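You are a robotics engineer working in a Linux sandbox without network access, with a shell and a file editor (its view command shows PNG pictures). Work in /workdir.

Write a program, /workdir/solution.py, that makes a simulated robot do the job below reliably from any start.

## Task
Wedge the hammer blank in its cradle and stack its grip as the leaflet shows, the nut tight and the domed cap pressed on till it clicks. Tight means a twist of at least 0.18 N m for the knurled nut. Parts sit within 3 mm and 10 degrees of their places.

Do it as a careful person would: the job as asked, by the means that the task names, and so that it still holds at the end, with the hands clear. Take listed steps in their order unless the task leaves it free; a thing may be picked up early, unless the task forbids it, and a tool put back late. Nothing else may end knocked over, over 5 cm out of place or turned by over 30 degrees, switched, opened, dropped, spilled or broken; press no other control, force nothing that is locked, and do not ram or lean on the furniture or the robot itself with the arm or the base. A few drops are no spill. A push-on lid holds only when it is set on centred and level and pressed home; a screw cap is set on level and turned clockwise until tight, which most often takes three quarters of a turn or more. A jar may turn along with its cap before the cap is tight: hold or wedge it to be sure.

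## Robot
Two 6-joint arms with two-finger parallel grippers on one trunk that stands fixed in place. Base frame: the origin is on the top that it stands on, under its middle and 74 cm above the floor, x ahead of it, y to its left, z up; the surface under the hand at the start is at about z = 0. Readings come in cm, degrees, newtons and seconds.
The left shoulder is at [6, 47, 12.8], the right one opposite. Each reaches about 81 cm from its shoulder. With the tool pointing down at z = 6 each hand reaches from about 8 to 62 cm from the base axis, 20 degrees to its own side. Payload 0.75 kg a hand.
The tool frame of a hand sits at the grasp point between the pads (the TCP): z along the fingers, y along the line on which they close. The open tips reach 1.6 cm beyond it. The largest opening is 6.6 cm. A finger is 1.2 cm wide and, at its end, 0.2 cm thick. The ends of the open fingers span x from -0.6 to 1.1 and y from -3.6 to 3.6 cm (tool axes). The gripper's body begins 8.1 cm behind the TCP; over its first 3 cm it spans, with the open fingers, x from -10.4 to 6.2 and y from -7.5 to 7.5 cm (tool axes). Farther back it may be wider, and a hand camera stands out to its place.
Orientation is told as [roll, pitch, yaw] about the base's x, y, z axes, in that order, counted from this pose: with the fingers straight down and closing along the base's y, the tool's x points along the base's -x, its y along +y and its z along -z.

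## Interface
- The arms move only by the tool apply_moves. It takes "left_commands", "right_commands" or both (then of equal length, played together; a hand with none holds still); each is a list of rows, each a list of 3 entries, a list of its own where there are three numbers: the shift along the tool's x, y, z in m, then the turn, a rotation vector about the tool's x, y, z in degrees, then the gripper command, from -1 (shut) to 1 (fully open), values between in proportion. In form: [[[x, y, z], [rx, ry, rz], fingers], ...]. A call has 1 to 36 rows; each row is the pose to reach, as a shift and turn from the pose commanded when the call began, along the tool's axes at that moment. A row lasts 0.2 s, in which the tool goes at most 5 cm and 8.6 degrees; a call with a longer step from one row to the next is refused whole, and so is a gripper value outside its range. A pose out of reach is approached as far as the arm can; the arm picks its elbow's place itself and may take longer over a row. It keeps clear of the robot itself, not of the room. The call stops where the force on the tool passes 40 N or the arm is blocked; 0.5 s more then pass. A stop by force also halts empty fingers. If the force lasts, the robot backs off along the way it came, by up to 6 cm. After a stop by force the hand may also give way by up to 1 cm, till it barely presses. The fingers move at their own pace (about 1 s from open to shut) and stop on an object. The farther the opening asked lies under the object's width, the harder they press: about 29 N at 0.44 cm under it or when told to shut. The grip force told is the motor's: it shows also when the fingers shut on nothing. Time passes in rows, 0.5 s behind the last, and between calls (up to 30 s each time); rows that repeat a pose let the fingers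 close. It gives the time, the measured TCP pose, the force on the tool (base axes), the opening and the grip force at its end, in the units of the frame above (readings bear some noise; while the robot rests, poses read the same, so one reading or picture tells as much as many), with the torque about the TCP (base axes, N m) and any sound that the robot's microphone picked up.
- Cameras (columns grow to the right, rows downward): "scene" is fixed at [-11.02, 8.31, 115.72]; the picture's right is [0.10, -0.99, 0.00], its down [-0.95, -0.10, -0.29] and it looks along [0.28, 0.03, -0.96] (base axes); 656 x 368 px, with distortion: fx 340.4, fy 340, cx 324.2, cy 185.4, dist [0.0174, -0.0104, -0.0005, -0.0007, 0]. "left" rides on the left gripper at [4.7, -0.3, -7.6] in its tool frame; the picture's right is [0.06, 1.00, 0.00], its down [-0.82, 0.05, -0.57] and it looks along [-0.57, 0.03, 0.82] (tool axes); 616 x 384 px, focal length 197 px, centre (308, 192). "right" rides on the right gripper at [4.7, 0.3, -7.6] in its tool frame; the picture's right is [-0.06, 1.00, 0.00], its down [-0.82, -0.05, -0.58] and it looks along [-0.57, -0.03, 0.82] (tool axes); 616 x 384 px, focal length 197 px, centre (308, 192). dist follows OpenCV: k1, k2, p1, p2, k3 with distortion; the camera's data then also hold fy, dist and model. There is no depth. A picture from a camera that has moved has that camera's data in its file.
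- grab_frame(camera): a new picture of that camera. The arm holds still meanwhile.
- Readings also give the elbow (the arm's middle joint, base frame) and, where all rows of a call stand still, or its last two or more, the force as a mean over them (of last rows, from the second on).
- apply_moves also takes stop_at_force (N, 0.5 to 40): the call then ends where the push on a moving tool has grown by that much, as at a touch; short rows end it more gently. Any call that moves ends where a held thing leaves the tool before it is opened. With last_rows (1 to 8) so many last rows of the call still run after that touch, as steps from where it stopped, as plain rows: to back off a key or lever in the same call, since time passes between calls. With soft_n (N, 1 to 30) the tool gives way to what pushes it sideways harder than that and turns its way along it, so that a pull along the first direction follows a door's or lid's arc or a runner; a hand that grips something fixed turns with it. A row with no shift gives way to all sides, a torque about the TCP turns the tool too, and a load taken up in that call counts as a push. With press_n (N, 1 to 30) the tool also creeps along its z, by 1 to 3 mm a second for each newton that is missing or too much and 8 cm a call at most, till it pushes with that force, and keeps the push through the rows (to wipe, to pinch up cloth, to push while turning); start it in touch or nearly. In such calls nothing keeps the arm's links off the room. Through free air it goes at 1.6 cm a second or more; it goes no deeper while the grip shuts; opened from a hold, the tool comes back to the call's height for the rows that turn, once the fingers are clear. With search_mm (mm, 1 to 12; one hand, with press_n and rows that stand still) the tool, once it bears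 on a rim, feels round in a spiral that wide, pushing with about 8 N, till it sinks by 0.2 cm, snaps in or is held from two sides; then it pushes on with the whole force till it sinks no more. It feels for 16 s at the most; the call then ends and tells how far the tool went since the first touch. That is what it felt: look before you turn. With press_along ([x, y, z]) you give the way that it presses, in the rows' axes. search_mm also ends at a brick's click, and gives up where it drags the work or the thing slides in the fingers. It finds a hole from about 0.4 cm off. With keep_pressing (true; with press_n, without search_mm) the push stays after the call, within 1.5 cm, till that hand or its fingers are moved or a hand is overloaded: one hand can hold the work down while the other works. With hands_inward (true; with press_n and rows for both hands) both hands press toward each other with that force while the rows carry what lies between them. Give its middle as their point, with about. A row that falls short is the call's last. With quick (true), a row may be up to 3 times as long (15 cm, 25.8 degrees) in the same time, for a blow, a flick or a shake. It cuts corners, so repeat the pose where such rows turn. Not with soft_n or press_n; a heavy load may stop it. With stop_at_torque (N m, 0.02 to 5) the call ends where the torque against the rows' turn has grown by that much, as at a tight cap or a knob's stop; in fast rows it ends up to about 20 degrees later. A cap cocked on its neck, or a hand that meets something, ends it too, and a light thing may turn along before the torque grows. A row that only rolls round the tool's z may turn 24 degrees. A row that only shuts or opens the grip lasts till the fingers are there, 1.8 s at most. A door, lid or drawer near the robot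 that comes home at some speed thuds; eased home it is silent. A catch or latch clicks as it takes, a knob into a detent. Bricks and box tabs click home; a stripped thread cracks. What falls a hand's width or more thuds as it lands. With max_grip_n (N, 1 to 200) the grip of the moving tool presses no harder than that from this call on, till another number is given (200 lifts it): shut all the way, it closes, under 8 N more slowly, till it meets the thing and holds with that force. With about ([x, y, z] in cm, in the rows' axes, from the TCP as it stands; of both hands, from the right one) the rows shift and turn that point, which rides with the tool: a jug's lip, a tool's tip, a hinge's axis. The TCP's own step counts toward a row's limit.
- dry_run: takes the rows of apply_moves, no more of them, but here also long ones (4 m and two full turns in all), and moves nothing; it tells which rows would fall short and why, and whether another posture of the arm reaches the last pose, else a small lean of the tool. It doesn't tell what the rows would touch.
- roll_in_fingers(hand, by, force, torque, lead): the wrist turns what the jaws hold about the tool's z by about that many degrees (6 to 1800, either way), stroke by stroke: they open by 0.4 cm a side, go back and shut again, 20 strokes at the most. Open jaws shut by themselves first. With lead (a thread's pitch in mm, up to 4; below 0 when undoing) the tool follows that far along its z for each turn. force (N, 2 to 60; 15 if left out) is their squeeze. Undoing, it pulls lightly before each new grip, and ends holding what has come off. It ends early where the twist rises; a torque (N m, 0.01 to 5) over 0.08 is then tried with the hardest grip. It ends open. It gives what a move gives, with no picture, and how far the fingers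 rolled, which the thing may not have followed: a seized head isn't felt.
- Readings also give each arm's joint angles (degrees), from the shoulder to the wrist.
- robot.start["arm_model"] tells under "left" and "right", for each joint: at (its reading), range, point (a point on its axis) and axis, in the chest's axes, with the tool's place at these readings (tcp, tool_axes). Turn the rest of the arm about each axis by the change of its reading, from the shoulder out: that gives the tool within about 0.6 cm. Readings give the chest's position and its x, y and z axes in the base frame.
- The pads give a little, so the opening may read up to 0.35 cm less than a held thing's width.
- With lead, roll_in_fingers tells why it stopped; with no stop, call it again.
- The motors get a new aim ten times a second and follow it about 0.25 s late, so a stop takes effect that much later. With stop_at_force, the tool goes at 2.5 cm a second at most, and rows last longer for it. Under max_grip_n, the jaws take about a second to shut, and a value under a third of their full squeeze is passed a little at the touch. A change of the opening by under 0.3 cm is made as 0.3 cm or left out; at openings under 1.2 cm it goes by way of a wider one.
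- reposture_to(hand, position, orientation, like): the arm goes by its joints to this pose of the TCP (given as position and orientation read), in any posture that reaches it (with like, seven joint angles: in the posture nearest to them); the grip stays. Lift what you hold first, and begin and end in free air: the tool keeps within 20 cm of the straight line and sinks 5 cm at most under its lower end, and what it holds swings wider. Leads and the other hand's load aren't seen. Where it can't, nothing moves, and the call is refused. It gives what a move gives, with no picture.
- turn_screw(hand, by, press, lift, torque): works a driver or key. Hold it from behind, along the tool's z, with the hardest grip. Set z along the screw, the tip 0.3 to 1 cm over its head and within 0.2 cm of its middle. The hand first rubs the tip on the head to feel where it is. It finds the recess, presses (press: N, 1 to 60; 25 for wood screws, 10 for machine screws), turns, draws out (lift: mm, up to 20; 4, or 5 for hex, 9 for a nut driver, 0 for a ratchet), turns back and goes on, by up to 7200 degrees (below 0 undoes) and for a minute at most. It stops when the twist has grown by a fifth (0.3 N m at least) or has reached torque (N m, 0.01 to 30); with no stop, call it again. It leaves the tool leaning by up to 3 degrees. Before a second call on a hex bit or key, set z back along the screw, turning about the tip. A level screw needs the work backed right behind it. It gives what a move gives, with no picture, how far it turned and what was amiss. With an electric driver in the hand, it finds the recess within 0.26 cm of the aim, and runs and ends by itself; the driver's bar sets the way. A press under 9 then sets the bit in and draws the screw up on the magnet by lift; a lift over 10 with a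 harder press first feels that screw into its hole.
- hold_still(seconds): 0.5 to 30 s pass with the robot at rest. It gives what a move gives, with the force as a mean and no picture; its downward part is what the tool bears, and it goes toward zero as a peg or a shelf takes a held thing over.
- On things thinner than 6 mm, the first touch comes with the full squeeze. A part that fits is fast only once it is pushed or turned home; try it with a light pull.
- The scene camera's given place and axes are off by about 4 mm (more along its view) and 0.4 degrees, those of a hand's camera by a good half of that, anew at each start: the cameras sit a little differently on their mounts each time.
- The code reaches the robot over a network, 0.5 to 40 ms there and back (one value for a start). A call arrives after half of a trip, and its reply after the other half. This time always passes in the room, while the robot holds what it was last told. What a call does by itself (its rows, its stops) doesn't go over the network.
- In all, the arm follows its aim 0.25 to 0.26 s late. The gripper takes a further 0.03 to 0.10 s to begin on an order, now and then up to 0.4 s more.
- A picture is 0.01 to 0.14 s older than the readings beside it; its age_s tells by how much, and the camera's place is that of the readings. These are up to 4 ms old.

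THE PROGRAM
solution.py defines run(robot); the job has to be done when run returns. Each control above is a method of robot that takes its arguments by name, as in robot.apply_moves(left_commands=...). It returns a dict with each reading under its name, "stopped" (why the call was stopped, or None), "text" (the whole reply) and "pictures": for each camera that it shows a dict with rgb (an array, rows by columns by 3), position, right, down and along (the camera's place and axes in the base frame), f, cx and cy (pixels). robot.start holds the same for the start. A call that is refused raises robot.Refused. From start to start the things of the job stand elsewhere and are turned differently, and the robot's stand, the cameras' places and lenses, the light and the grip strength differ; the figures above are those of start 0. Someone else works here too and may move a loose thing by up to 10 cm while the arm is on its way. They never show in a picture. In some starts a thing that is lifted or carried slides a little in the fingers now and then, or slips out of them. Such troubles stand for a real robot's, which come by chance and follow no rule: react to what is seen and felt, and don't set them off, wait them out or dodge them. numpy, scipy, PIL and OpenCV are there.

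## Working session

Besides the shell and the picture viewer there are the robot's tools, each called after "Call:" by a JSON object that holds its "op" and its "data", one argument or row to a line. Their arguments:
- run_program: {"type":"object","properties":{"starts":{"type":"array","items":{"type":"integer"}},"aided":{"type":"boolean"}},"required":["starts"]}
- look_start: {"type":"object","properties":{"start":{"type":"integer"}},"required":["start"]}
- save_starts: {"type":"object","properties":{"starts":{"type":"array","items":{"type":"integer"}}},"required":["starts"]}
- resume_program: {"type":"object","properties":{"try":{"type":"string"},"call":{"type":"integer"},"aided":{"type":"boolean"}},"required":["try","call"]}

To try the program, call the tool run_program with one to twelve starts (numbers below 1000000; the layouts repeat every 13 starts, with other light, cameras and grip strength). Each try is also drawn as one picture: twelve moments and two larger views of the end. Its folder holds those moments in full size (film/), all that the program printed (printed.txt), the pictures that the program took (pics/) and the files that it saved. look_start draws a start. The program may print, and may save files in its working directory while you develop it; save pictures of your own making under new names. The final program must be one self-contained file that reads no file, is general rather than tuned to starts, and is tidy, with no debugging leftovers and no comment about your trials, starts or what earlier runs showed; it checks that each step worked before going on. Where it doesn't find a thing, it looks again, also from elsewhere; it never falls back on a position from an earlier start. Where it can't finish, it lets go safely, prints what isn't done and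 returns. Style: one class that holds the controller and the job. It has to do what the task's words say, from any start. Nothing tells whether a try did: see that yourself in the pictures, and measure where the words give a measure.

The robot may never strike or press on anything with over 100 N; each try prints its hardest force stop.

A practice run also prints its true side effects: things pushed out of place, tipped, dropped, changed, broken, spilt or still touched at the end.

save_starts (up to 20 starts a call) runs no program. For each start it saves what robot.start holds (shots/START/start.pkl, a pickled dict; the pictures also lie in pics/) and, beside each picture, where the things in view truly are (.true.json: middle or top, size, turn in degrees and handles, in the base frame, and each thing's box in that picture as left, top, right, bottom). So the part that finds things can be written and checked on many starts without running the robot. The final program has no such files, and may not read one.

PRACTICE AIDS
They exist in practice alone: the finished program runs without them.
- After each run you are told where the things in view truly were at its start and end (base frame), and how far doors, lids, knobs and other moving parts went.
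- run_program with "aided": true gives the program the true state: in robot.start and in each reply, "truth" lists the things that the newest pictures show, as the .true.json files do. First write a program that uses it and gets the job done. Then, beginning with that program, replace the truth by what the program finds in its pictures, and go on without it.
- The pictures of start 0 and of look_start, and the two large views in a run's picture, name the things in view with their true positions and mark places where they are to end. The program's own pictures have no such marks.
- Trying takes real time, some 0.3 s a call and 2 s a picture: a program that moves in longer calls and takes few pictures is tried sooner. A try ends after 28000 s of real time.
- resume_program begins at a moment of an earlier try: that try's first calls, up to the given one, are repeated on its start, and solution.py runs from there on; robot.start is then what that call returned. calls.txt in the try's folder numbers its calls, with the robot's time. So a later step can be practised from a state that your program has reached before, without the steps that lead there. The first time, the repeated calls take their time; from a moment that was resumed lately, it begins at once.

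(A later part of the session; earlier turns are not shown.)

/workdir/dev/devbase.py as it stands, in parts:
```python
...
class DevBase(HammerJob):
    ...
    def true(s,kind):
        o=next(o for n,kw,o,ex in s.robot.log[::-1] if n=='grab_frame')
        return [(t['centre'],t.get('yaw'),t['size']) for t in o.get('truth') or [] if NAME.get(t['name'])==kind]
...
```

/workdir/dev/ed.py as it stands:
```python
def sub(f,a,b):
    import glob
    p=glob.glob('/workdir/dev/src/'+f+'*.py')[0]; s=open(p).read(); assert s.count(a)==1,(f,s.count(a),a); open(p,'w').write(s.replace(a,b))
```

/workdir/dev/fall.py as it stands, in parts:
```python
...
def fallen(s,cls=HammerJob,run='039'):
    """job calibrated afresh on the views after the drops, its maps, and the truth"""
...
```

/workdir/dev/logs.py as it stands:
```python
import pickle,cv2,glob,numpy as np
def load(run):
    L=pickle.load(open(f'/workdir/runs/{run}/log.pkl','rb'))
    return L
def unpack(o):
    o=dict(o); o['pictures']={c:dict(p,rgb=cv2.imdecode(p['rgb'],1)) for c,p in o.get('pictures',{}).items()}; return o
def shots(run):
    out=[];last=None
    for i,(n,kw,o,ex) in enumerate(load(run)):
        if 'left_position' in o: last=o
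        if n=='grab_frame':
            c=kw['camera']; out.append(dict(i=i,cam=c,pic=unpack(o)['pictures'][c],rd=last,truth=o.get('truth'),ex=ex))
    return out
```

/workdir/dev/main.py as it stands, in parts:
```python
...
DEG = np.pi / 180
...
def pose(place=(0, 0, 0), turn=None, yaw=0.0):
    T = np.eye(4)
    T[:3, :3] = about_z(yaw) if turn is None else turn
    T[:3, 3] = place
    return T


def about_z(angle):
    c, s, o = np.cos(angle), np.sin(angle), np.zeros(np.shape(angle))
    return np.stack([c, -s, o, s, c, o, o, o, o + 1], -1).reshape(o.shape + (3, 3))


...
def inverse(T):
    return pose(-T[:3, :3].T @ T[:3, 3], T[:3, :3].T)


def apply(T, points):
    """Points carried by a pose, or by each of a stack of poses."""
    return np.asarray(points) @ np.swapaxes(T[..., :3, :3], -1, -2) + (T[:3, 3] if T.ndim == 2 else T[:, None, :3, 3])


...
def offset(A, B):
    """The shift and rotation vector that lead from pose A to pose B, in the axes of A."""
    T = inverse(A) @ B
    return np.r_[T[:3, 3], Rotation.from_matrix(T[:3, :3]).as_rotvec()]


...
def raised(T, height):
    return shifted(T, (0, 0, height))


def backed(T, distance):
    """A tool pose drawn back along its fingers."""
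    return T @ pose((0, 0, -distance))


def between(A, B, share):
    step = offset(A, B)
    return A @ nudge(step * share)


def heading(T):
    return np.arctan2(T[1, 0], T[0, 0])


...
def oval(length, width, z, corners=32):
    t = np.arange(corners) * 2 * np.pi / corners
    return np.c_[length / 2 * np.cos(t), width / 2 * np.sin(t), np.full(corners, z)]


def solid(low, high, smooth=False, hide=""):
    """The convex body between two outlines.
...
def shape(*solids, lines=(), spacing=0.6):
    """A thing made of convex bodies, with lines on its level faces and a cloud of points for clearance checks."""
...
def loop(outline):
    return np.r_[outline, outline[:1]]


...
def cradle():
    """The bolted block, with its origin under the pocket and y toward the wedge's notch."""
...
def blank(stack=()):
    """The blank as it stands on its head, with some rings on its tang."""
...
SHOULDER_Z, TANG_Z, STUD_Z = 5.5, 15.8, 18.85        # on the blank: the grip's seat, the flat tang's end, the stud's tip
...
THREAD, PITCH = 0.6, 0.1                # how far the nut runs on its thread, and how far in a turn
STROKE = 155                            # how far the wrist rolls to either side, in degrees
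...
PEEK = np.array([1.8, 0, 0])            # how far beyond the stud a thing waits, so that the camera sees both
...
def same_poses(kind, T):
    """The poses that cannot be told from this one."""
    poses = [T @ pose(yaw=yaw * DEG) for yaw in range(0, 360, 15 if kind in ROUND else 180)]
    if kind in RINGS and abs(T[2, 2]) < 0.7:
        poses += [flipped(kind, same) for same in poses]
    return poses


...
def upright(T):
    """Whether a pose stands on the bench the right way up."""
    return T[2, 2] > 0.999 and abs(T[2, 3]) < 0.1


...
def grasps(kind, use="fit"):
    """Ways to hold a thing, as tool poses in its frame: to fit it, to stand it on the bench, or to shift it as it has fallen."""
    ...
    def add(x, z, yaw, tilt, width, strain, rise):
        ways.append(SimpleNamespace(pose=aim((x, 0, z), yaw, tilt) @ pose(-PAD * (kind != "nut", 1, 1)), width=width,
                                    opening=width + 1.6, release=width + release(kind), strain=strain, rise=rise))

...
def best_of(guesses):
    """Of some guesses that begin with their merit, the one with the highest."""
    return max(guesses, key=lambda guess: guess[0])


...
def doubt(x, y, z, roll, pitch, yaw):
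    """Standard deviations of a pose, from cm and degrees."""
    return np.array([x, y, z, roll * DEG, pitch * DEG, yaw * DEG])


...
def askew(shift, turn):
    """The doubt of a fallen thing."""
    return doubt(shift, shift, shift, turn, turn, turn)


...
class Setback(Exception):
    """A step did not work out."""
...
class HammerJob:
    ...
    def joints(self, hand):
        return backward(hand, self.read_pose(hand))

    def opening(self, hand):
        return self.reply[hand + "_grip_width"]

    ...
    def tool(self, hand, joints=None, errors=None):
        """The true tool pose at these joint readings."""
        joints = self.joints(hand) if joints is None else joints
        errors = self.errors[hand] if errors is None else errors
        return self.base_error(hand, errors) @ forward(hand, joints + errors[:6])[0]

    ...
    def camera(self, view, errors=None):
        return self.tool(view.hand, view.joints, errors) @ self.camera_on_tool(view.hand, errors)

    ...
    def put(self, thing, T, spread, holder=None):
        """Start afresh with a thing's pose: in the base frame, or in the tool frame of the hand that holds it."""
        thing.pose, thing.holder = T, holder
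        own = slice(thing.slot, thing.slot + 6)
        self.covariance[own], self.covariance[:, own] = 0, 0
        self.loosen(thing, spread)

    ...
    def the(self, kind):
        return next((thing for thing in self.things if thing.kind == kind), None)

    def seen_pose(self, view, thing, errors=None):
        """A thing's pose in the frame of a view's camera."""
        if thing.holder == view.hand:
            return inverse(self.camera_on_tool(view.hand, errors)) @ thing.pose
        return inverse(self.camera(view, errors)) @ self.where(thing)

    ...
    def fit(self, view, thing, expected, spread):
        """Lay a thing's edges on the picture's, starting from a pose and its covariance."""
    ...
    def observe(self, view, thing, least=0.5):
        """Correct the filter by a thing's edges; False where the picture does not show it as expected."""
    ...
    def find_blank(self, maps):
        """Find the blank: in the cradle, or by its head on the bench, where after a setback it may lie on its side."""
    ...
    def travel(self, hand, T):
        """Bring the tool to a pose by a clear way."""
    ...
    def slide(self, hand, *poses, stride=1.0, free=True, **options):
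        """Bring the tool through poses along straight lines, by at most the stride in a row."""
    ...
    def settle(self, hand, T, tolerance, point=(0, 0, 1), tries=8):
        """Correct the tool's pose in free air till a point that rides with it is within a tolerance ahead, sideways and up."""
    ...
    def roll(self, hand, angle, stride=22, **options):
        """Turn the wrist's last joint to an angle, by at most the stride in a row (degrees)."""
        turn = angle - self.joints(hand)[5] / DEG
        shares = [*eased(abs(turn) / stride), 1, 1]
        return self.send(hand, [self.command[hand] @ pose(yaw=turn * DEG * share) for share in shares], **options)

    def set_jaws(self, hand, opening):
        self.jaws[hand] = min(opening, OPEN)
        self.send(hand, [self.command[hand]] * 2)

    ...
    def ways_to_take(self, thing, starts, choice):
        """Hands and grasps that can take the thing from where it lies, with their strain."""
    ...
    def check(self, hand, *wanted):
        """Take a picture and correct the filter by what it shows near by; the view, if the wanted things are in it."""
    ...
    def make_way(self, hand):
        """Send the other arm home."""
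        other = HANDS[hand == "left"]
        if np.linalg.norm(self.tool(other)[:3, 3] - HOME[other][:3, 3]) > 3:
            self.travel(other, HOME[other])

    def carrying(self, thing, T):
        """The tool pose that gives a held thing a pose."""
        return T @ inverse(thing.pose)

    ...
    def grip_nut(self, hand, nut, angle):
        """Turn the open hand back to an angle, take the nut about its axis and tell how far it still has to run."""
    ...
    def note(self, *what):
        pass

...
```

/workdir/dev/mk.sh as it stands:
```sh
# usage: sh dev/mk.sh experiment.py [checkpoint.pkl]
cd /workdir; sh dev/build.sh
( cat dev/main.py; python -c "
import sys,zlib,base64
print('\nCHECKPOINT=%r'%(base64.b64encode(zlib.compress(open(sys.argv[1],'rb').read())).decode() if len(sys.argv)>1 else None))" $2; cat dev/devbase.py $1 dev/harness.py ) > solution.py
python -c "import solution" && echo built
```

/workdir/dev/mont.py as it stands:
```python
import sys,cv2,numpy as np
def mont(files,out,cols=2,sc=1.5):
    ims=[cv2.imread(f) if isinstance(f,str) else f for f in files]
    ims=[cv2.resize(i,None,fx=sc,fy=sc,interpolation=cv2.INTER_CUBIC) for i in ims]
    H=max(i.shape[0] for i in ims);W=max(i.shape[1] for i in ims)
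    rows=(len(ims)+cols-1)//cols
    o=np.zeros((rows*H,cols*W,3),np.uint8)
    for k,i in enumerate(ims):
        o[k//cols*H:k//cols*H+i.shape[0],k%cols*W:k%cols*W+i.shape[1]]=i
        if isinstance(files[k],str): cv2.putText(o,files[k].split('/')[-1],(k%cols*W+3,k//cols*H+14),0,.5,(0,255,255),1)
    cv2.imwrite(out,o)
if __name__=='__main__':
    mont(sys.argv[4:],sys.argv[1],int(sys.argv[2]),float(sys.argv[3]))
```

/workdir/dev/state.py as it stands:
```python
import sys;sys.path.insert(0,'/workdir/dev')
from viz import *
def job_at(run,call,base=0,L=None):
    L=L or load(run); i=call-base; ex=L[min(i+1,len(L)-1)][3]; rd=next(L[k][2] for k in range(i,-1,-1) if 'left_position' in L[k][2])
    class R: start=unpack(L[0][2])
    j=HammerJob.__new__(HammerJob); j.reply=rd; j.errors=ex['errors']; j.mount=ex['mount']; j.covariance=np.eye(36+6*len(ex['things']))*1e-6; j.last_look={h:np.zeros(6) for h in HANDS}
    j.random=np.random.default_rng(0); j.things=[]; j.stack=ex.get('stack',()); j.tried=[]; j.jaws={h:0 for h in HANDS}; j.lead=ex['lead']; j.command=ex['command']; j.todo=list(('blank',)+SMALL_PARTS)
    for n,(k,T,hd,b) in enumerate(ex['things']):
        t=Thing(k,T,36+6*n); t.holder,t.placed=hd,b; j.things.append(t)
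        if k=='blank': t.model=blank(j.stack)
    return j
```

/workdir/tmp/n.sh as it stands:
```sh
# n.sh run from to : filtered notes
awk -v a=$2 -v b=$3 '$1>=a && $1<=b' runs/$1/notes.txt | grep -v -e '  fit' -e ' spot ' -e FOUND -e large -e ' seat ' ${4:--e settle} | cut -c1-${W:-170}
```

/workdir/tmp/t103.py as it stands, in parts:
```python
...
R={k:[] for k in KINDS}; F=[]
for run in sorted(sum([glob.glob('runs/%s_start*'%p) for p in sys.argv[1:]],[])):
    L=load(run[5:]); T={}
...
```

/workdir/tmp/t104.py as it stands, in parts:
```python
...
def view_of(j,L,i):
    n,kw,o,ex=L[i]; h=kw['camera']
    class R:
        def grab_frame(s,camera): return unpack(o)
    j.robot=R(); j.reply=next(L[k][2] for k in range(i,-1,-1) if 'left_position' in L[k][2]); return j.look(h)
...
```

```bash
cd /workdir && cat > tmp/t105.py <<'EOF'
import sys,glob;sys.path.insert(0,'/workdir/dev');sys.path.insert(0,'/workdir/tmp')
from t104 import *
NAME={'forged hammer blank':'blank','knurled nut':'nut'}
np.set_printoptions(precision=2,suppress=True,linewidth=200)
M={'%.2f %.2f %.2f h%.2f'%(d,a,b,h):shape(solid(oval(d,d,a),oval(d,d,b),True),lines=[loop(oval(h,h,1.2,16))]) for d,a,b,h in ((2.55,.05,1.15,.76),(2.64,0,1.2,.72),(2.55,0.05,1.15,.66),(2.58,0.05,1.15,.66),(2.6,0,1.2,.66),(2.58,0,1.2,.62),(2.58,0.05,1.2,.7))}
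R={k:[] for k in M}; S={k:[] for k in M}
for run in sorted(glob.glob('runs/047_*')+glob.glob('runs/042_*')):
    run=run[5:]; L=load(run); n1=n2=0
    for i,(n,kw,o,ex) in enumerate(L[:-1]):
        if n!='grab_frame' or 'truth' not in o: continue
        th=[t for t in L[i+1][3].get('things',[]) if t[0]=='nut']
        tb=[x for x in o['truth'] if NAME.get(x['name'])=='blank']; tt=[x for x in o['truth'] if NAME.get(x['name'])=='nut']
        if not th or not tb or not tt or kw['camera']=='scene': continue
        held=th[0][2]==kw['camera'] and tt[0]['centre'][2]>19 and n1<2; seated=th[0][3] and n2<2
        if not (held or seated): continue
        n1+=held; n2+=seated
        j=job_at(run,i,L=L); t=j.the('nut'); b=j.the('blank'); v=view_of(j,L,i); cam=j.camera(v)
        tip=apply(b.pose,(0,0,STUD_Z)); ttip=np.array([*tb[0]['centre'][:2],19.65]); A=about_z(heading(j.tool(kw['camera'])))
        for k,m in M.items():
            t.model=m; f=j.fit(v,t,j.seen_pose(v,t),np.diag((doubt(.2,.2,.2,1,2,1) if held else doubt(.1,.1,.15,.3,.3,1))**2))
            if f: (R if held else S)[k].append(np.r_[((apply(cam@f.seen,m.middle)-tip)-(tt[0]['centre']-ttip))@A,f.match])
for D in R,S:
    for k,v in D.items(): print(k,len(v),np.mean(v,0),np.std(v,0),np.min(v,0)[3].round(2))
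EOF
python tmp/t105.py
```

```text
2.55 0.05 1.15 h0.76 40 [-0.04  0.02 -0.04  0.81] [0.06 0.05 0.08 0.05] 0.7
2.64 0.00 1.20 h0.72 40 [-0.2   0.02 -0.39  0.81] [0.07 0.05 0.09 0.03] 0.74
2.55 0.05 1.15 h0.66 40 [-0.03  0.02 -0.03  0.8 ] [0.06 0.05 0.09 0.03] 0.71
2.58 0.05 1.15 h0.66 40 [-0.08  0.02 -0.12  0.8 ] [0.06 0.05 0.08 0.03] 0.71
2.60 0.00 1.20 h0.66 40 [-0.14  0.02 -0.27  0.79] [0.07 0.05 0.09 0.03] 0.72
2.58 0.00 1.20 h0.62 40 [-0.11  0.02 -0.21  0.77] [0.07 0.05 0.09 0.03] 0.7
2.58 0.05 1.20 h0.70 40 [-0.1   0.02 -0.17  0.82] [0.07 0.05 0.09 0.03] 0.75
2.55 0.05 1.15 h0.76 40 [ 0.05 -0.01  0.02  0.78] [0.05 0.07 0.08 0.04] 0.69
2.64 0.00 1.20 h0.72 40 [-0.09 -0.01 -0.28  0.72] [0.06 0.07 0.1  0.05] 0.63
2.55 0.05 1.15 h0.66 40 [ 0.05 -0.01  0.02  0.75] [0.05 0.07 0.08 0.04] 0.65
2.58 0.05 1.15 h0.66 40 [ 0.   -0.01 -0.06  0.76] [0.05 0.07 0.08 0.04] 0.61
2.60 0.00 1.20 h0.66 40 [-0.04 -0.01 -0.18  0.71] [0.06 0.07 0.1  0.04] 0.63
2.58 0.00 1.20 h0.62 40 [-0.01 -0.01 -0.13  0.72] [0.06 0.07 0.1  0.05] 0.63
2.58 0.05 1.20 h0.70 40 [-0.   -0.01 -0.09  0.73] [0.05 0.07 0.08 0.05] 0.6
```

```bash
cd /workdir && cat > tmp/t106.py <<'EOF'
import sys,glob;sys.path.insert(0,'/workdir/dev')
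from viz import *
for run in sorted(sum([glob.glob('runs/%s_start*'%p) for p in sys.argv[1:]],[])):
    L=load(run[5:]); last=None; out=[]
    for i,(n,kw,o,ex) in enumerate(L):
        if n=='grab_frame' and any(k=='blank' and pl for k,P,h,pl in ex.get('things',[])):
            b=[t['centre'] for t in o.get('truth') or [] if 'blank' in t['name']]
            if b:
                if last is not None and np.abs(np.subtract(b[0],last)).max()>.15: out.append((i,last,b[0]))
                last=b[0]
    if out: print(run[5:],out)
EOF
python tmp/t106.py 03 036 037 038 042 047;  W=150 sh tmp/n.sh 042_start79 345 375;  W=150 sh tmp/n.sh 042_start79 440 452
```

```text
042_start78 [(160, [18.0, 8.1, 10.2], [18.0, 7.9, 10.2])]
042_start79 [(362, [18.0, -2.1, 10.2], [17.9, -1.4, 10.5]), (375, [17.9, -1.4, 10.5], [18.0, -2.0, 10.2])]
042_start85 [(127, [18.0, -1.9, 10.2], [18.0, -2.1, 10.2])]
047_start113 [(458, [18.0, 8.0, 10.2], [18.7, 7.2, 10.6])]
347 628s trip fiber left berth 1.58
350 638s recognise fiber 7.49 [-0.82  0.04  1.92  7.49  0.56 -0.88 -0.41  0.04 -3.34]
355 644s width fiber 2.48 2.60
362 658s SLID blank 0.45 0.71 [-0.07 -0.05  0.06] [ 0.6  -3.56 -0.42]
365 662s ready [ 0.19 -0.07  0.98]
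366 665s down [ 0.22 -0.53 -1.29]
367 666s deep [-0.   -0.59 -1.6 ]
368 668s HEARD thud
368 668s STOP stopped in row 4 (left hand): the held thing left the tool; the commanded pose is now the measured one
368 668s SETBACK the left arm was stopped in row 4 (left hand): the held thing left the tool; the commanded pose is now the measured one
370 671s STOP stopped in row 5 (left hand): the held thing left the tool; the commanded pose is now the measured one
370 671s SETBACK the left arm was stopped in row 5 (left hand): the held thing left the tool; the commanded pose is now the measured one
440 843s trip fiber right berth 0.81
442 846s recognise fiber 7.16 [-0.88 -0.29  1.42  7.16 -0.03 -1.12 -1.01  0.32 -3.55]
446 852s width fiber 2.48 2.60
450 861s SLID blank 0.32 0.67 [ 0.05 -0.05 -0.1 ] [-0.66  3.49  2.56]
```

```bash
cd /workdir && awk '$1>=336 && $1<=376' runs/042_start79/notes.txt | grep -v -e "fit cradle" -e "fit pommel" -e "fit nut" -e "fit cap" -e "fit horn"| cut -c1-150; python - <<'EOF'
import sys;sys.path.insert(0,'/workdir/dev')
from viz import *
L=load('042_start79')
for i in range(338,376):
    n,kw,o,ex=L[i]
    if n=='grab_frame':
        print(i,'frame',[(t['name'][:6],t['centre'],t.get('yaw')) for t in o['truth'] if 'blank' in t['name'] or t['centre'][2]>14])
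    elif n=='apply_moves' and 357<i<372: h='left' if 'left_commands' in kw else 'right'; print(i,h,len(kw[h+'_commands']),o[h+'_position'],o[h+'_orientation'],o[h+'_wrist_force'],o[h+'_grip_width'],o.get('heard'))
EOF
RAW=1 python dev/pics.py 042_start79 3 0.85 all 357-364
```

```text
336 609s   fit leather 0.72 97 0 [ 0.01  0.   -0.01] [0.21 0.01 0.37]
336 609s   fit blank 0.67 189 1 [0.01 0.01 0.02] [0.08 0.03 0.29]
336 609s settle [ 0.16 -0.    0.38] 0.69 [ 0.14 -0.77  0.43 -0.41 -0.24  0.25]
337 610s settle [ 0.07 -0.02  0.1 ] 0.16 [ 0.01 -0.19  0.1  -0.03  0.03  0.16]
337 610s ready [ 0.07 -0.02  0.2 ]
338 612s down [-0.04  0.01 -0.5 ]
339 614s deep [-0.17  0.04 -0.91]
340 616s lowered 0.50
341 618s lowered 0.53
344 621s   fit leather 0.70 77 2 [-0.05  0.04 -0.07] [ 0.75  0.02 -1.14]
344 621s confirm leather True [ 0.05 -0.04 -0.05] [([18.0, -2.1, 12.8], -90.0, [3.4, 2.7, 1.1]), ([18.0, -2.1, 10.5], -90.0, [3.4, 2.7, 1.1]), ([18.0,
344 621s CHECKPOINT 10fiber
347 628s trip fiber left berth 1.58
350 638s   fit fiber 0.83 73 1 [-0.04 -0.    0.11] [ 0.   -0.01  0.32]
350 638s recognise fiber 7.49 [-0.82  0.04  1.92  7.49  0.56 -0.88 -0.41  0.04 -3.34]
351 640s settle [0.14 0.26 0.2 ] 0.66 [ 0.41 -0.29 -0.32  0.05  0.05  0.04]
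352 641s settle [ 0.03 -0.04 -0.16] 0.17 [-0.14  0.4   0.04  0.01 -0.28 -0.11]
353 641s   fit fiber 0.76 106 3 [-0.09 -0.02  0.07] [ 0.01 -0.01 -0.48]
354 643s settle [-0.06 -0.1  -0.02] 0.38 [ 0.14 -0.26  0.26 -0.31 -0.13  0.08]
355 644s width fiber 2.48 2.60
357 646s   fit fiber 0.82 92 1 [-0.1  -0.01  0.13] [0.3  0.65 0.11]
360 656s   fit fiber 0.72 94 4 [-0.01 -0.01 -0.26] [-0.02 -0.03 -0.03]
360 656s   fit blank 0.73 197 1 [ 0.03  0.03 -0.01] [-0.07 -0.1  -0.35]
362 658s   fit fiber 0.74 93 0 [ 0.05 -0.   -0.07] [-0.1   0.4  -0.11]
362 658s SLID blank 0.45 0.71 [-0.07 -0.05  0.06] [ 0.6  -3.56 -0.42]
362 658s   fit blank 0.72 202 0 [ 0.01 -0.    0.03] [-0.01 -0.11 -0.03]
362 658s settle [1.67 0.03 0.27] 3.89 [ 0.66 -7.18 11.12 -0.48 -7.7   1.67]
363 660s settle [ 0.18 -0.09 -0.71] 1.28 [ 0.14  0.58  0.28  0.03  0.36 -0.21]
364 661s settle [ 0.15 -0.06 -0.71] 1.16 [ 0.18  0.55  0.34 -0.15  0.25  0.05]
365 662s settle [ 0.14 -0.08 -0.69] 1.12 [ 0.17  0.57  0.28 -0.07  0.28  0.12]
365 662s ready [ 0.19 -0.07  0.98]
366 665s down [ 0.22 -0.53 -1.29]
367 666s deep [-0.   -0.59 -1.6 ]
368 668s HEARD thud
368 668s STOP stopped in row 4 (left hand): the held thing left the tool; the commanded pose is now the measured one
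368 668s SETBACK the left arm was stopped in row 4 (left hand): the held thing left the tool; the commanded pose is now the measured one
370 671s STOP stopped in row 5 (left hand): the held thing left the tool; the commanded pose is now the measured one
370 671s SETBACK the left arm was stopped in row 5 (left hand): the held thing left the tool; the commanded pose is now the measured one
344 frame [('forged', [18.0, -2.1, 10.2], -90.0)]
350 frame [('forged', [18.0, -2.1, 10.2], -90.0)]
353 frame [('forged', [18.0, -2.1, 10.2], -90.0)]
357 frame [('forged', [18.0, -2.1, 10.2], -90.0)]
358 left 36 [18.44, -3.52, 22.08] [2.2, -8.3, -86.1] [-2.4, 12.1, -4.9] 2.48 None
359 left 3 [18.59, -4.11, 22.03] [2.2, -8.2, -86.1] [-2.9, 13.3, -5.4] 2.48 None
360 frame [('forged', [18.0, -2.1, 10.2], -90.0), ('fiber ', [18.2, -4.0, 20.4], 90.0)]
361 left 6 [18.23, -2.61, 21.66] [2.3, -9.6, -86.7] [1.4, -10.4, 3.5] 2.48 None
362 frame [('forged', [17.9, -1.4, 10.5], -90.0), ('leathe', [17.8, -1.2, 14.2], 90.0), ('fiber ', [17.8, -2.6, 20.1], 90.0)]
363 left 6 [18.1, -0.94, 22.62] [3.2, -14.5, -88.3] [0.2, -1.7, 1.5] 2.48 None
364 left 4 [18.13, -0.92, 22.62] [3.3, -14.4, -88.1] [0.0, -2.1, 5.1] 2.48 None
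365 left 4 [18.11, -0.91, 22.6] [3.2, -14.4, -88.0] [-0.2, -4.0, 8.1] 2.48 None
366 left 10 [17.71, -1.12, 20.32] [2.0, -12.9, -88.5] [-1.2, -7.4, -1.6] 2.44 None
367 left 7 [17.65, -0.93, 20.0] [2.2, -12.6, -88.5] [-2.1, -4.9, 1.5] 2.41 None
368 left 9 [18.36, -0.44, 17.61] [2.2, -10.7, -88.0] [0.0, 4.8, -5.8] 0.59 thud
369 left 2 [18.36, -0.44, 17.6] [2.2, -10.7, -88.0] [2.5, -3.6, 1.1] 0.59 None
370 left 9 [18.4, -0.46, 23.51] [2.4, -11.2, -87.2] [-0.1, 0.6, -0.7] 0.0 None
371 left 2 [18.4, -0.46, 23.52] [2.4, -11.2, -87.2] [-0.2, 0.7, -0.7] 0.0 None
375 frame [('forged', [18.0, -2.0, 10.2], -90.0)]
```

View /workdir/tmp/a.png

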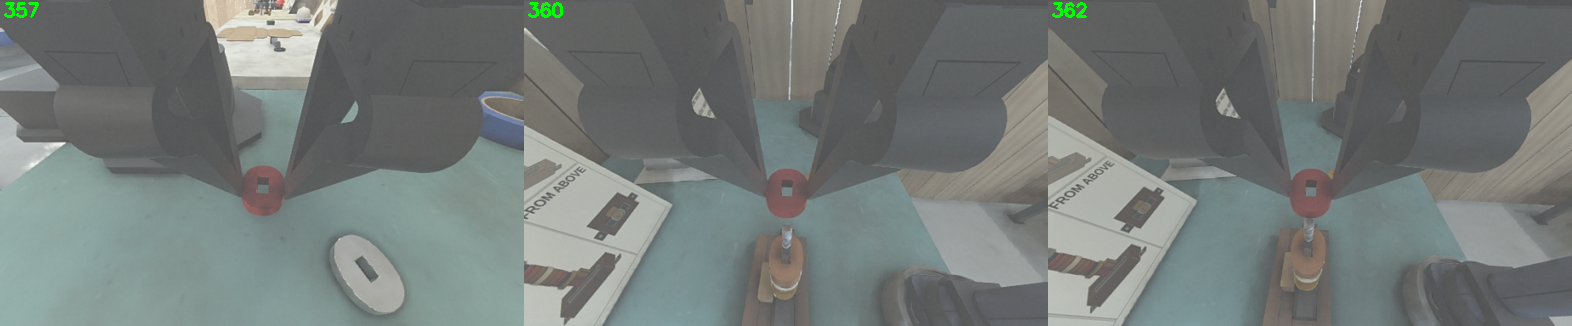

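```bash
cd /workdir && python - <<'EOF'
import sys; sys.path.insert(0,'/workdir/dev')
from ed import sub
sub('a_','''shape(solid(oval(2.55, 2.55, 0.05), oval(2.55, 2.55, 1.15), True), lines=[loop(oval(0.76, 0.76, 1.2, 16))])''',
 '''shape(solid(oval(2.56, 2.56, 0.05), oval(2.56, 2.56, 1.15), True), lines=[loop(oval(0.68, 0.68, 1.2, 16))])''')
sub('a_','''to fit it, to stand it on the bench, or to shift it as it has fallen."""''','''to "fit" it, to "stand" it on the bench,
    to "shift" it as it has fallen, or to "right" the blank in its cradle."""''')
sub('a_','''    elif kind == "blank":
        for tilt in (-15, 0, 15, 30):''','''    elif use == "right":
        for yaw in range(0, 360, 30):
            add(0, STUD_Z - 0.05, yaw, 0, 1.6, 0, 3.5)
    elif kind == "blank":
        for tilt in (-15, 0, 15, 30):''')
sub('a_','''DRAG = 7 ''','''LEAN = 0.5                              # how far the tip of the seated blank may seem off its place
DRAG = 7 ''')
sub('d_','''    def take_on(self, kind, T, views, placed):''','''    def find_lean(self, views):
        """Find out whether the seated blank has been pushed aslant."""
        base = self.the("blank")

        def fits(T, spread):
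            found = ((view, self.fit(view, base, inverse(self.camera(view)) @ T, np.diag(spread ** 2))) for view in views)
            return [(fit.match * fit.count, self.camera(view) @ fit.seen) for view, fit in found if fit]

        def merit(T):
            return sum(agreeing for agreeing, _ in fits(T, askew(0.05, 0.3)))

        wide = sorted(fits(base.pose, doubt(0.1, 0.1, 0.2, 3, 3, 1)), key=lambda fit: -fit[0])[:5]
        best, T = best_of([(1.1 * merit(base.pose), base.pose), *((merit(T), T) for _, T in wide)])
        self.note("lean", merit(base.pose), best, offset(base.pose, T) * [1, 1, 1, 57, 57, 57])
        if T is not base.pose:
            self.put(base, T, askew(0.1, 1))
            for view in views:
                self.observe(view, base, 0.55)

    def take_on(self, kind, T, views, placed):''')
sub('d_','''            self.find_blank(maps)
''','''            self.find_blank(maps)
        else:
            self.find_lean([bench.view for bench in maps])
''')
sub('h_','''            raise Setback(f"the {thing.kind} or the {base.kind} is not as expected")
''','''            raise Setback(f"the {thing.kind} or the {base.kind} is not as expected")
        if base.kind == "blank" and self.off_axis(apply(base.pose, (0, 0, STUD_Z))) > LEAN:
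            raise Setback("the blank leans")

    def off_axis(self, point):
        """How far a point is from the upright line through the middle of the cradle's pocket."""
        return np.linalg.norm(apply(inverse(self.the("cradle").pose), point)[:2])

    def straighten(self, base):
        """Take a blank that leans in the cradle by its tip and set it upright."""
        ways = self.ways_to_take(base, [base.pose], grasps("blank", "right"))
        if not ways:
            raise Setback("no hand reaches the leaning blank")
        hand, grasp = ways[0].hand, ways[0].grasp
        seat = min(same_poses("blank", self.seat("blank")), key=lambda T: np.linalg.norm(offset(T, base.pose)))
        self.make_way(hand)
        self.jaws[hand] = grasp.opening
        self.travel(hand, backed(base.pose @ grasp.pose, grasp.rise))
        self.check(hand, base)
        self.settle(hand, backed(base.pose @ grasp.pose, 1.5), 0.25, tries=3)
        self.settle(hand, base.pose @ grasp.pose, 0.2, tries=3)
        self.set_jaws(hand, 0)
        self.slide(hand, raised(between(base.pose, seat, 1.15) @ grasp.pose, -0.4), seat @ grasp.pose, stride=0.3, free=False)
        self.put(base, seat, doubt(0.07, 0.07, 0.05, 0.3, 0.3, 0.5))
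        self.set_jaws(hand, grasp.opening)
        raise Setback("the blank had to be set upright first")
''')
sub('h_','''            raise Setback(f"the {thing.kind} has slid too far in the fingers")
''','''            raise Setback(f"the {thing.kind} has slid too far in the fingers")
        self.settle(hand, self.carrying(thing, raised(blank.pose @ mouth @ pose(PEEK), 1.5)), 0.5, tries=2)
        self.slide(hand, self.carrying(thing, raised(blank.pose @ mouth, 1.4)))
''')
sub('h_','''    def tighten(self, hand, nut):
        """Run the nut down in long strokes; then tighten it in short ones, so that it cannot roll out of the pads."""
        for _ in range(16):
            height = self.grip_nut(hand, nut, -STROKE)
            free = self.roll(hand, STROKE, stop_at_torque=0.1)
            self.note("stroke", height, free, self.reply[hand + "_moment"][2], self.joints(hand)[5] / DEG, self.true("nut"))
            nut.pose = raised(nut.pose, -PITCH * STROKE / 180 * free)
            self.set_jaws(hand, 3.5)
            if not free and height < 0.3:
                break
        else:
            raise Setback("the nut does not run down")
        stops = 0
        for twist in (0.23, 0.23, 0.23, 0.23, 0.21, 0.21, 0.2, 0.2):
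            self.grip_nut(hand, nut, -20)
            stops += not self.roll(hand, 20, 8, stop_at_torque=twist)
            self.note("twist", twist, stops, self.joints(hand)[5] / DEG, self.true("nut"))
            self.set_jaws(hand, 3.5)
            if stops == 2:
                break
''','''    def turn_nut(self, hand, angle, stride, twist):
        """Turn the gripped nut on and open the fingers, above it if it has slipped out; True if it withstood the twist."""
        withstood = not self.roll(hand, angle, stride, stop_at_torque=twist)
        self.note("twist", twist, withstood, self.joints(hand)[5] / DEG, self.true("nut"))
        if self.opening(hand) < 2:
            self.slide(hand, raised(self.tool(hand), 3))
        self.set_jaws(hand, 3.5)
        return withstood

    def tighten(self, hand, nut):
        """Run the nut down in long strokes; then tighten it in short ones, so that it cannot roll out of the pads."""
        for _ in range(16):
            height = self.grip_nut(hand, nut, -STROKE)
            if not self.turn_nut(hand, STROKE, 22, 0.1):
                nut.pose = raised(nut.pose, -PITCH * STROKE / 180)
            elif height < 0.3:
                break
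        else:
            raise Setback("the nut does not run down")
        stops = 0
        for twist in np.linspace(0.225, 0.195, 16):
            self.grip_nut(hand, nut, -12)
            stops += self.turn_nut(hand, 12, 5, twist)
            if stops == 2:
                break
''')
sub('h_','''        if not found or np.linalg.norm(miss) > 0.6:
''','''        if not found or np.linalg.norm(miss) > 0.6 or thing.kind != "wedge" and self.off_axis(thing.pose[:3, 3]) > LEAN:
''')
sub('h_','''        kind, base = self.todo[0], self.the("blank")
''','''        kind, base = self.todo[0], self.the("blank")
        if kind != "blank" and self.off_axis(apply(base.pose, (0, 0, STUD_Z))) > LEAN:
            self.straighten(base)
''')
EOF
ls runs/047_start113/cp_* runs/047_start117/cp_13* runs/042_start81/cp_13* runs/042_start87/cp_13* runs/047_start115/cp_13*; cat dev/one.py
cat > dev/e28.py <<'EOF'
class Dev(DevBase):
    def main(s):
        s.setbacks=1; s.run()
        s.note('END',s.todo); s.robot.grab_frame(camera='scene')
EOF
sh dev/mk.sh dev/e28.py runs/047_start113/cp_13nut_491.pkl
```

```text
runs/042_start81/cp_13nut_441.pkl
runs/042_start87/cp_13nut_732.pkl
runs/047_start113/cp_00blank_29.pkl
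runs/047_start113/cp_01wedge_50.pkl
runs/047_start113/cp_02guard_75.pkl
runs/047_start113/cp_03horn_97.pkl
runs/047_start113/cp_04fiber_123.pkl
runs/047_start113/cp_05leather_151.pkl
runs/047_start113/cp_06leather_175.pkl
runs/047_start113/cp_07bone_197.pkl
runs/047_start113/cp_08leather_240.pkl
runs/047_start113/cp_09leather_261.pkl
runs/047_start113/cp_10fiber_288.pkl
runs/047_start113/cp_11horn_329.pkl
runs/047_start113/cp_12pommel_351.pkl
runs/047_start113/cp_13nut_377.pkl
runs/047_start113/cp_13nut_491.pkl
runs/047_start113/cp_13nut_524.pkl
runs/047_start113/cp_13nut_581.pkl
runs/047_start113/cp_13nut_609.pkl
runs/047_start113/cp_13nut_666.pkl
runs/047_start113/cp_13nut_694.pkl
runs/047_start115/cp_13nut_384.pkl
runs/047_start117/cp_13nut_334.pkl
class Dev(DevBase):
    def step(s):
        if len(s.todo)<s.left0: raise SystemError('enough')
        super().step()
    def main(s):
        s.left0=len(s.todo); survey=s.survey
        def once(): s.survey=survey
        s.survey=once
        try: s.run()
        except SystemError: pass
        s.note('END',s.todo); s.robot.grab_frame(camera='scene')
built
```

Call:
{"op": "resume_program", "data": {
  "try": "047_start113",
  "call": 491,
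  "aided": true
}}

```text
start 113: the program ran to its end; ended at 1179 s after 149 calls; force stops 0; side effects: none; picture: runs/048_start113/film.png
truly, at the start (base frame, cm): forged hammer blank middle [32.4, 31.1, 9.4], turned -71.0 degrees; oak wedge middle [32.6, -6.5, 2.3], turned -105.0 degrees; brass guard middle [13.1, -33.0, 0.4], turned -135.0 degrees; horn spacer middle [1.3, 18.5, 0.5], turned -102.0 degrees; fiber spacer middle [28.2, -13.4, 0.4], turned -82.0 degrees; leather washer middle [23.0, 40.6, 0.6], turned -121.0 degrees; leather washer middle [16.9, -4.8, 0.6], turned -72.0 degrees; bone ring middle [5.3, 33.2, 0.6], turned -53.0 degrees; leather washer middle [3.3, -22.3, 0.6], turned -111.0 degrees; leather washer middle [13.5, 21.5, 0.6], turned -129.0 degrees; fiber spacer middle [18.0, 46.9, 0.4], turned -96.0 degrees; horn spacer middle [0.1, -9.1, 0.5], turned -51.0 degrees; steel pommel middle [24.2, 24.8, 0.5], turned -70.0 degrees; knurled nut middle [10.7, -4.7, 0.6], turned -104.0 degrees; domed cap middle [20.9, -13.9, 0.8], turned -111.0 degrees; mug middle [49.0, -39.5, 4.8], turned -99.0 degrees
truly, at the end (base frame, cm): forged hammer blank middle [18.0, 8.0, 10.2], turned -90.0 degrees; oak wedge middle [20.1, 7.9, 3.1], turned 90.0 degrees; brass guard middle [18.0, 7.9, 6.7], turned 87.0 degrees; horn spacer middle [18.0, 7.9, 7.6], turned -89.0 degrees; leather washer middle [18.0, 8.0, 12.8], turned -91.0 degrees; leather washer middle [18.0, 8.0, 9.4], turned -90.0 degrees; bone ring middle [18.0, 8.0, 11.7], turned -90.0 degrees; leather washer middle [18.0, 8.0, 13.9], turned 89.0 degrees; steel pommel middle [18.0, 8.0, 16.7], turned -91.0 degrees; knurled nut middle [18.0, 8.0, 17.8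], turned 170.0 degrees; domed cap middle [18.0, 8.0, 19.5], turned -68.0 degrees; mug middle [49.0, -39.5, 4.8], turned -99.0 degrees; leaflet middle [51.6, 19.7, 13.3], turned -91.0 degrees; grip chart middle [50.9, -14.5, 13.3], turned -87.0 degrees; masking tape middle [49.0, 55.5, 1.3], turned -81.0 degrees
Setback: the blank had to be set upright first.
The hammer is done.
calls 149 real 346 cpu 35
```

```bash
cd /workdir; ls; ls dev dev/src; ls -d */ | head; ls runs 2>/dev/null | tail -20; cat tmp/m.sh; cat tmp/n.sh
```

```text
dev
pics
runs
shots
solution.py
start0
tmp
dev:
ba.py
base.py
build.sh
devbase.py
e1.py
e10.py
e11.py
e12.py
e13.py
e14.py
e15.py
e16.py
e17.py
e18.py
e19.py
e2.py
e20.py
e21.py
e22.py
e23.py
e24.py
e25.py
e26.py
e27.py
e28.py
e3.py
e4.py
e5.py
e6.py
e7.py
e8.py
e9.py
ed.py
fall.py
final.py
full.py
geo.py
harness.py
jt.py
kin.py
logs.py
main.py
mk.sh
mkm.sh
mont.py
offline.py
one.py
pics.py
src
state.py
surv.py
viz.py
zoom.py

dev/src:
a_geometry.py
b_pictures.py
c_filter.py
d_finding.py
e_motion.py
f_plan.py
g_handle.py
h_job.py
dev/
pics/
runs/
shots/
start0/
tmp/
045_start92
046_start101
046_start102
046_start103
046_start105
046_start93
046_start94
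046_start96
046_start98
047_start111
047_start112
047_start113
047_start114
047_start115
047_start116
047_start117
047_start118
047_start119
047_start120
048_start113
grep -v -e '  fit' -e ' spot ' -e FOUND -e large -e ' seat ' -e settle -e CHECKPOINT -e ' ready' -e ' down ' -e ' deep ' -e lowered -e rubbed runs/$1/notes.txt | cut -c1-${W:-190}
# n.sh run from to : filtered notes
awk -v a=$2 -v b=$3 '$1>=a && $1<=b' runs/$1/notes.txt | grep -v -e '  fit' -e ' spot ' -e FOUND -e large -e ' seat ' ${4:--e settle} | cut -c1-${W:-170}
```

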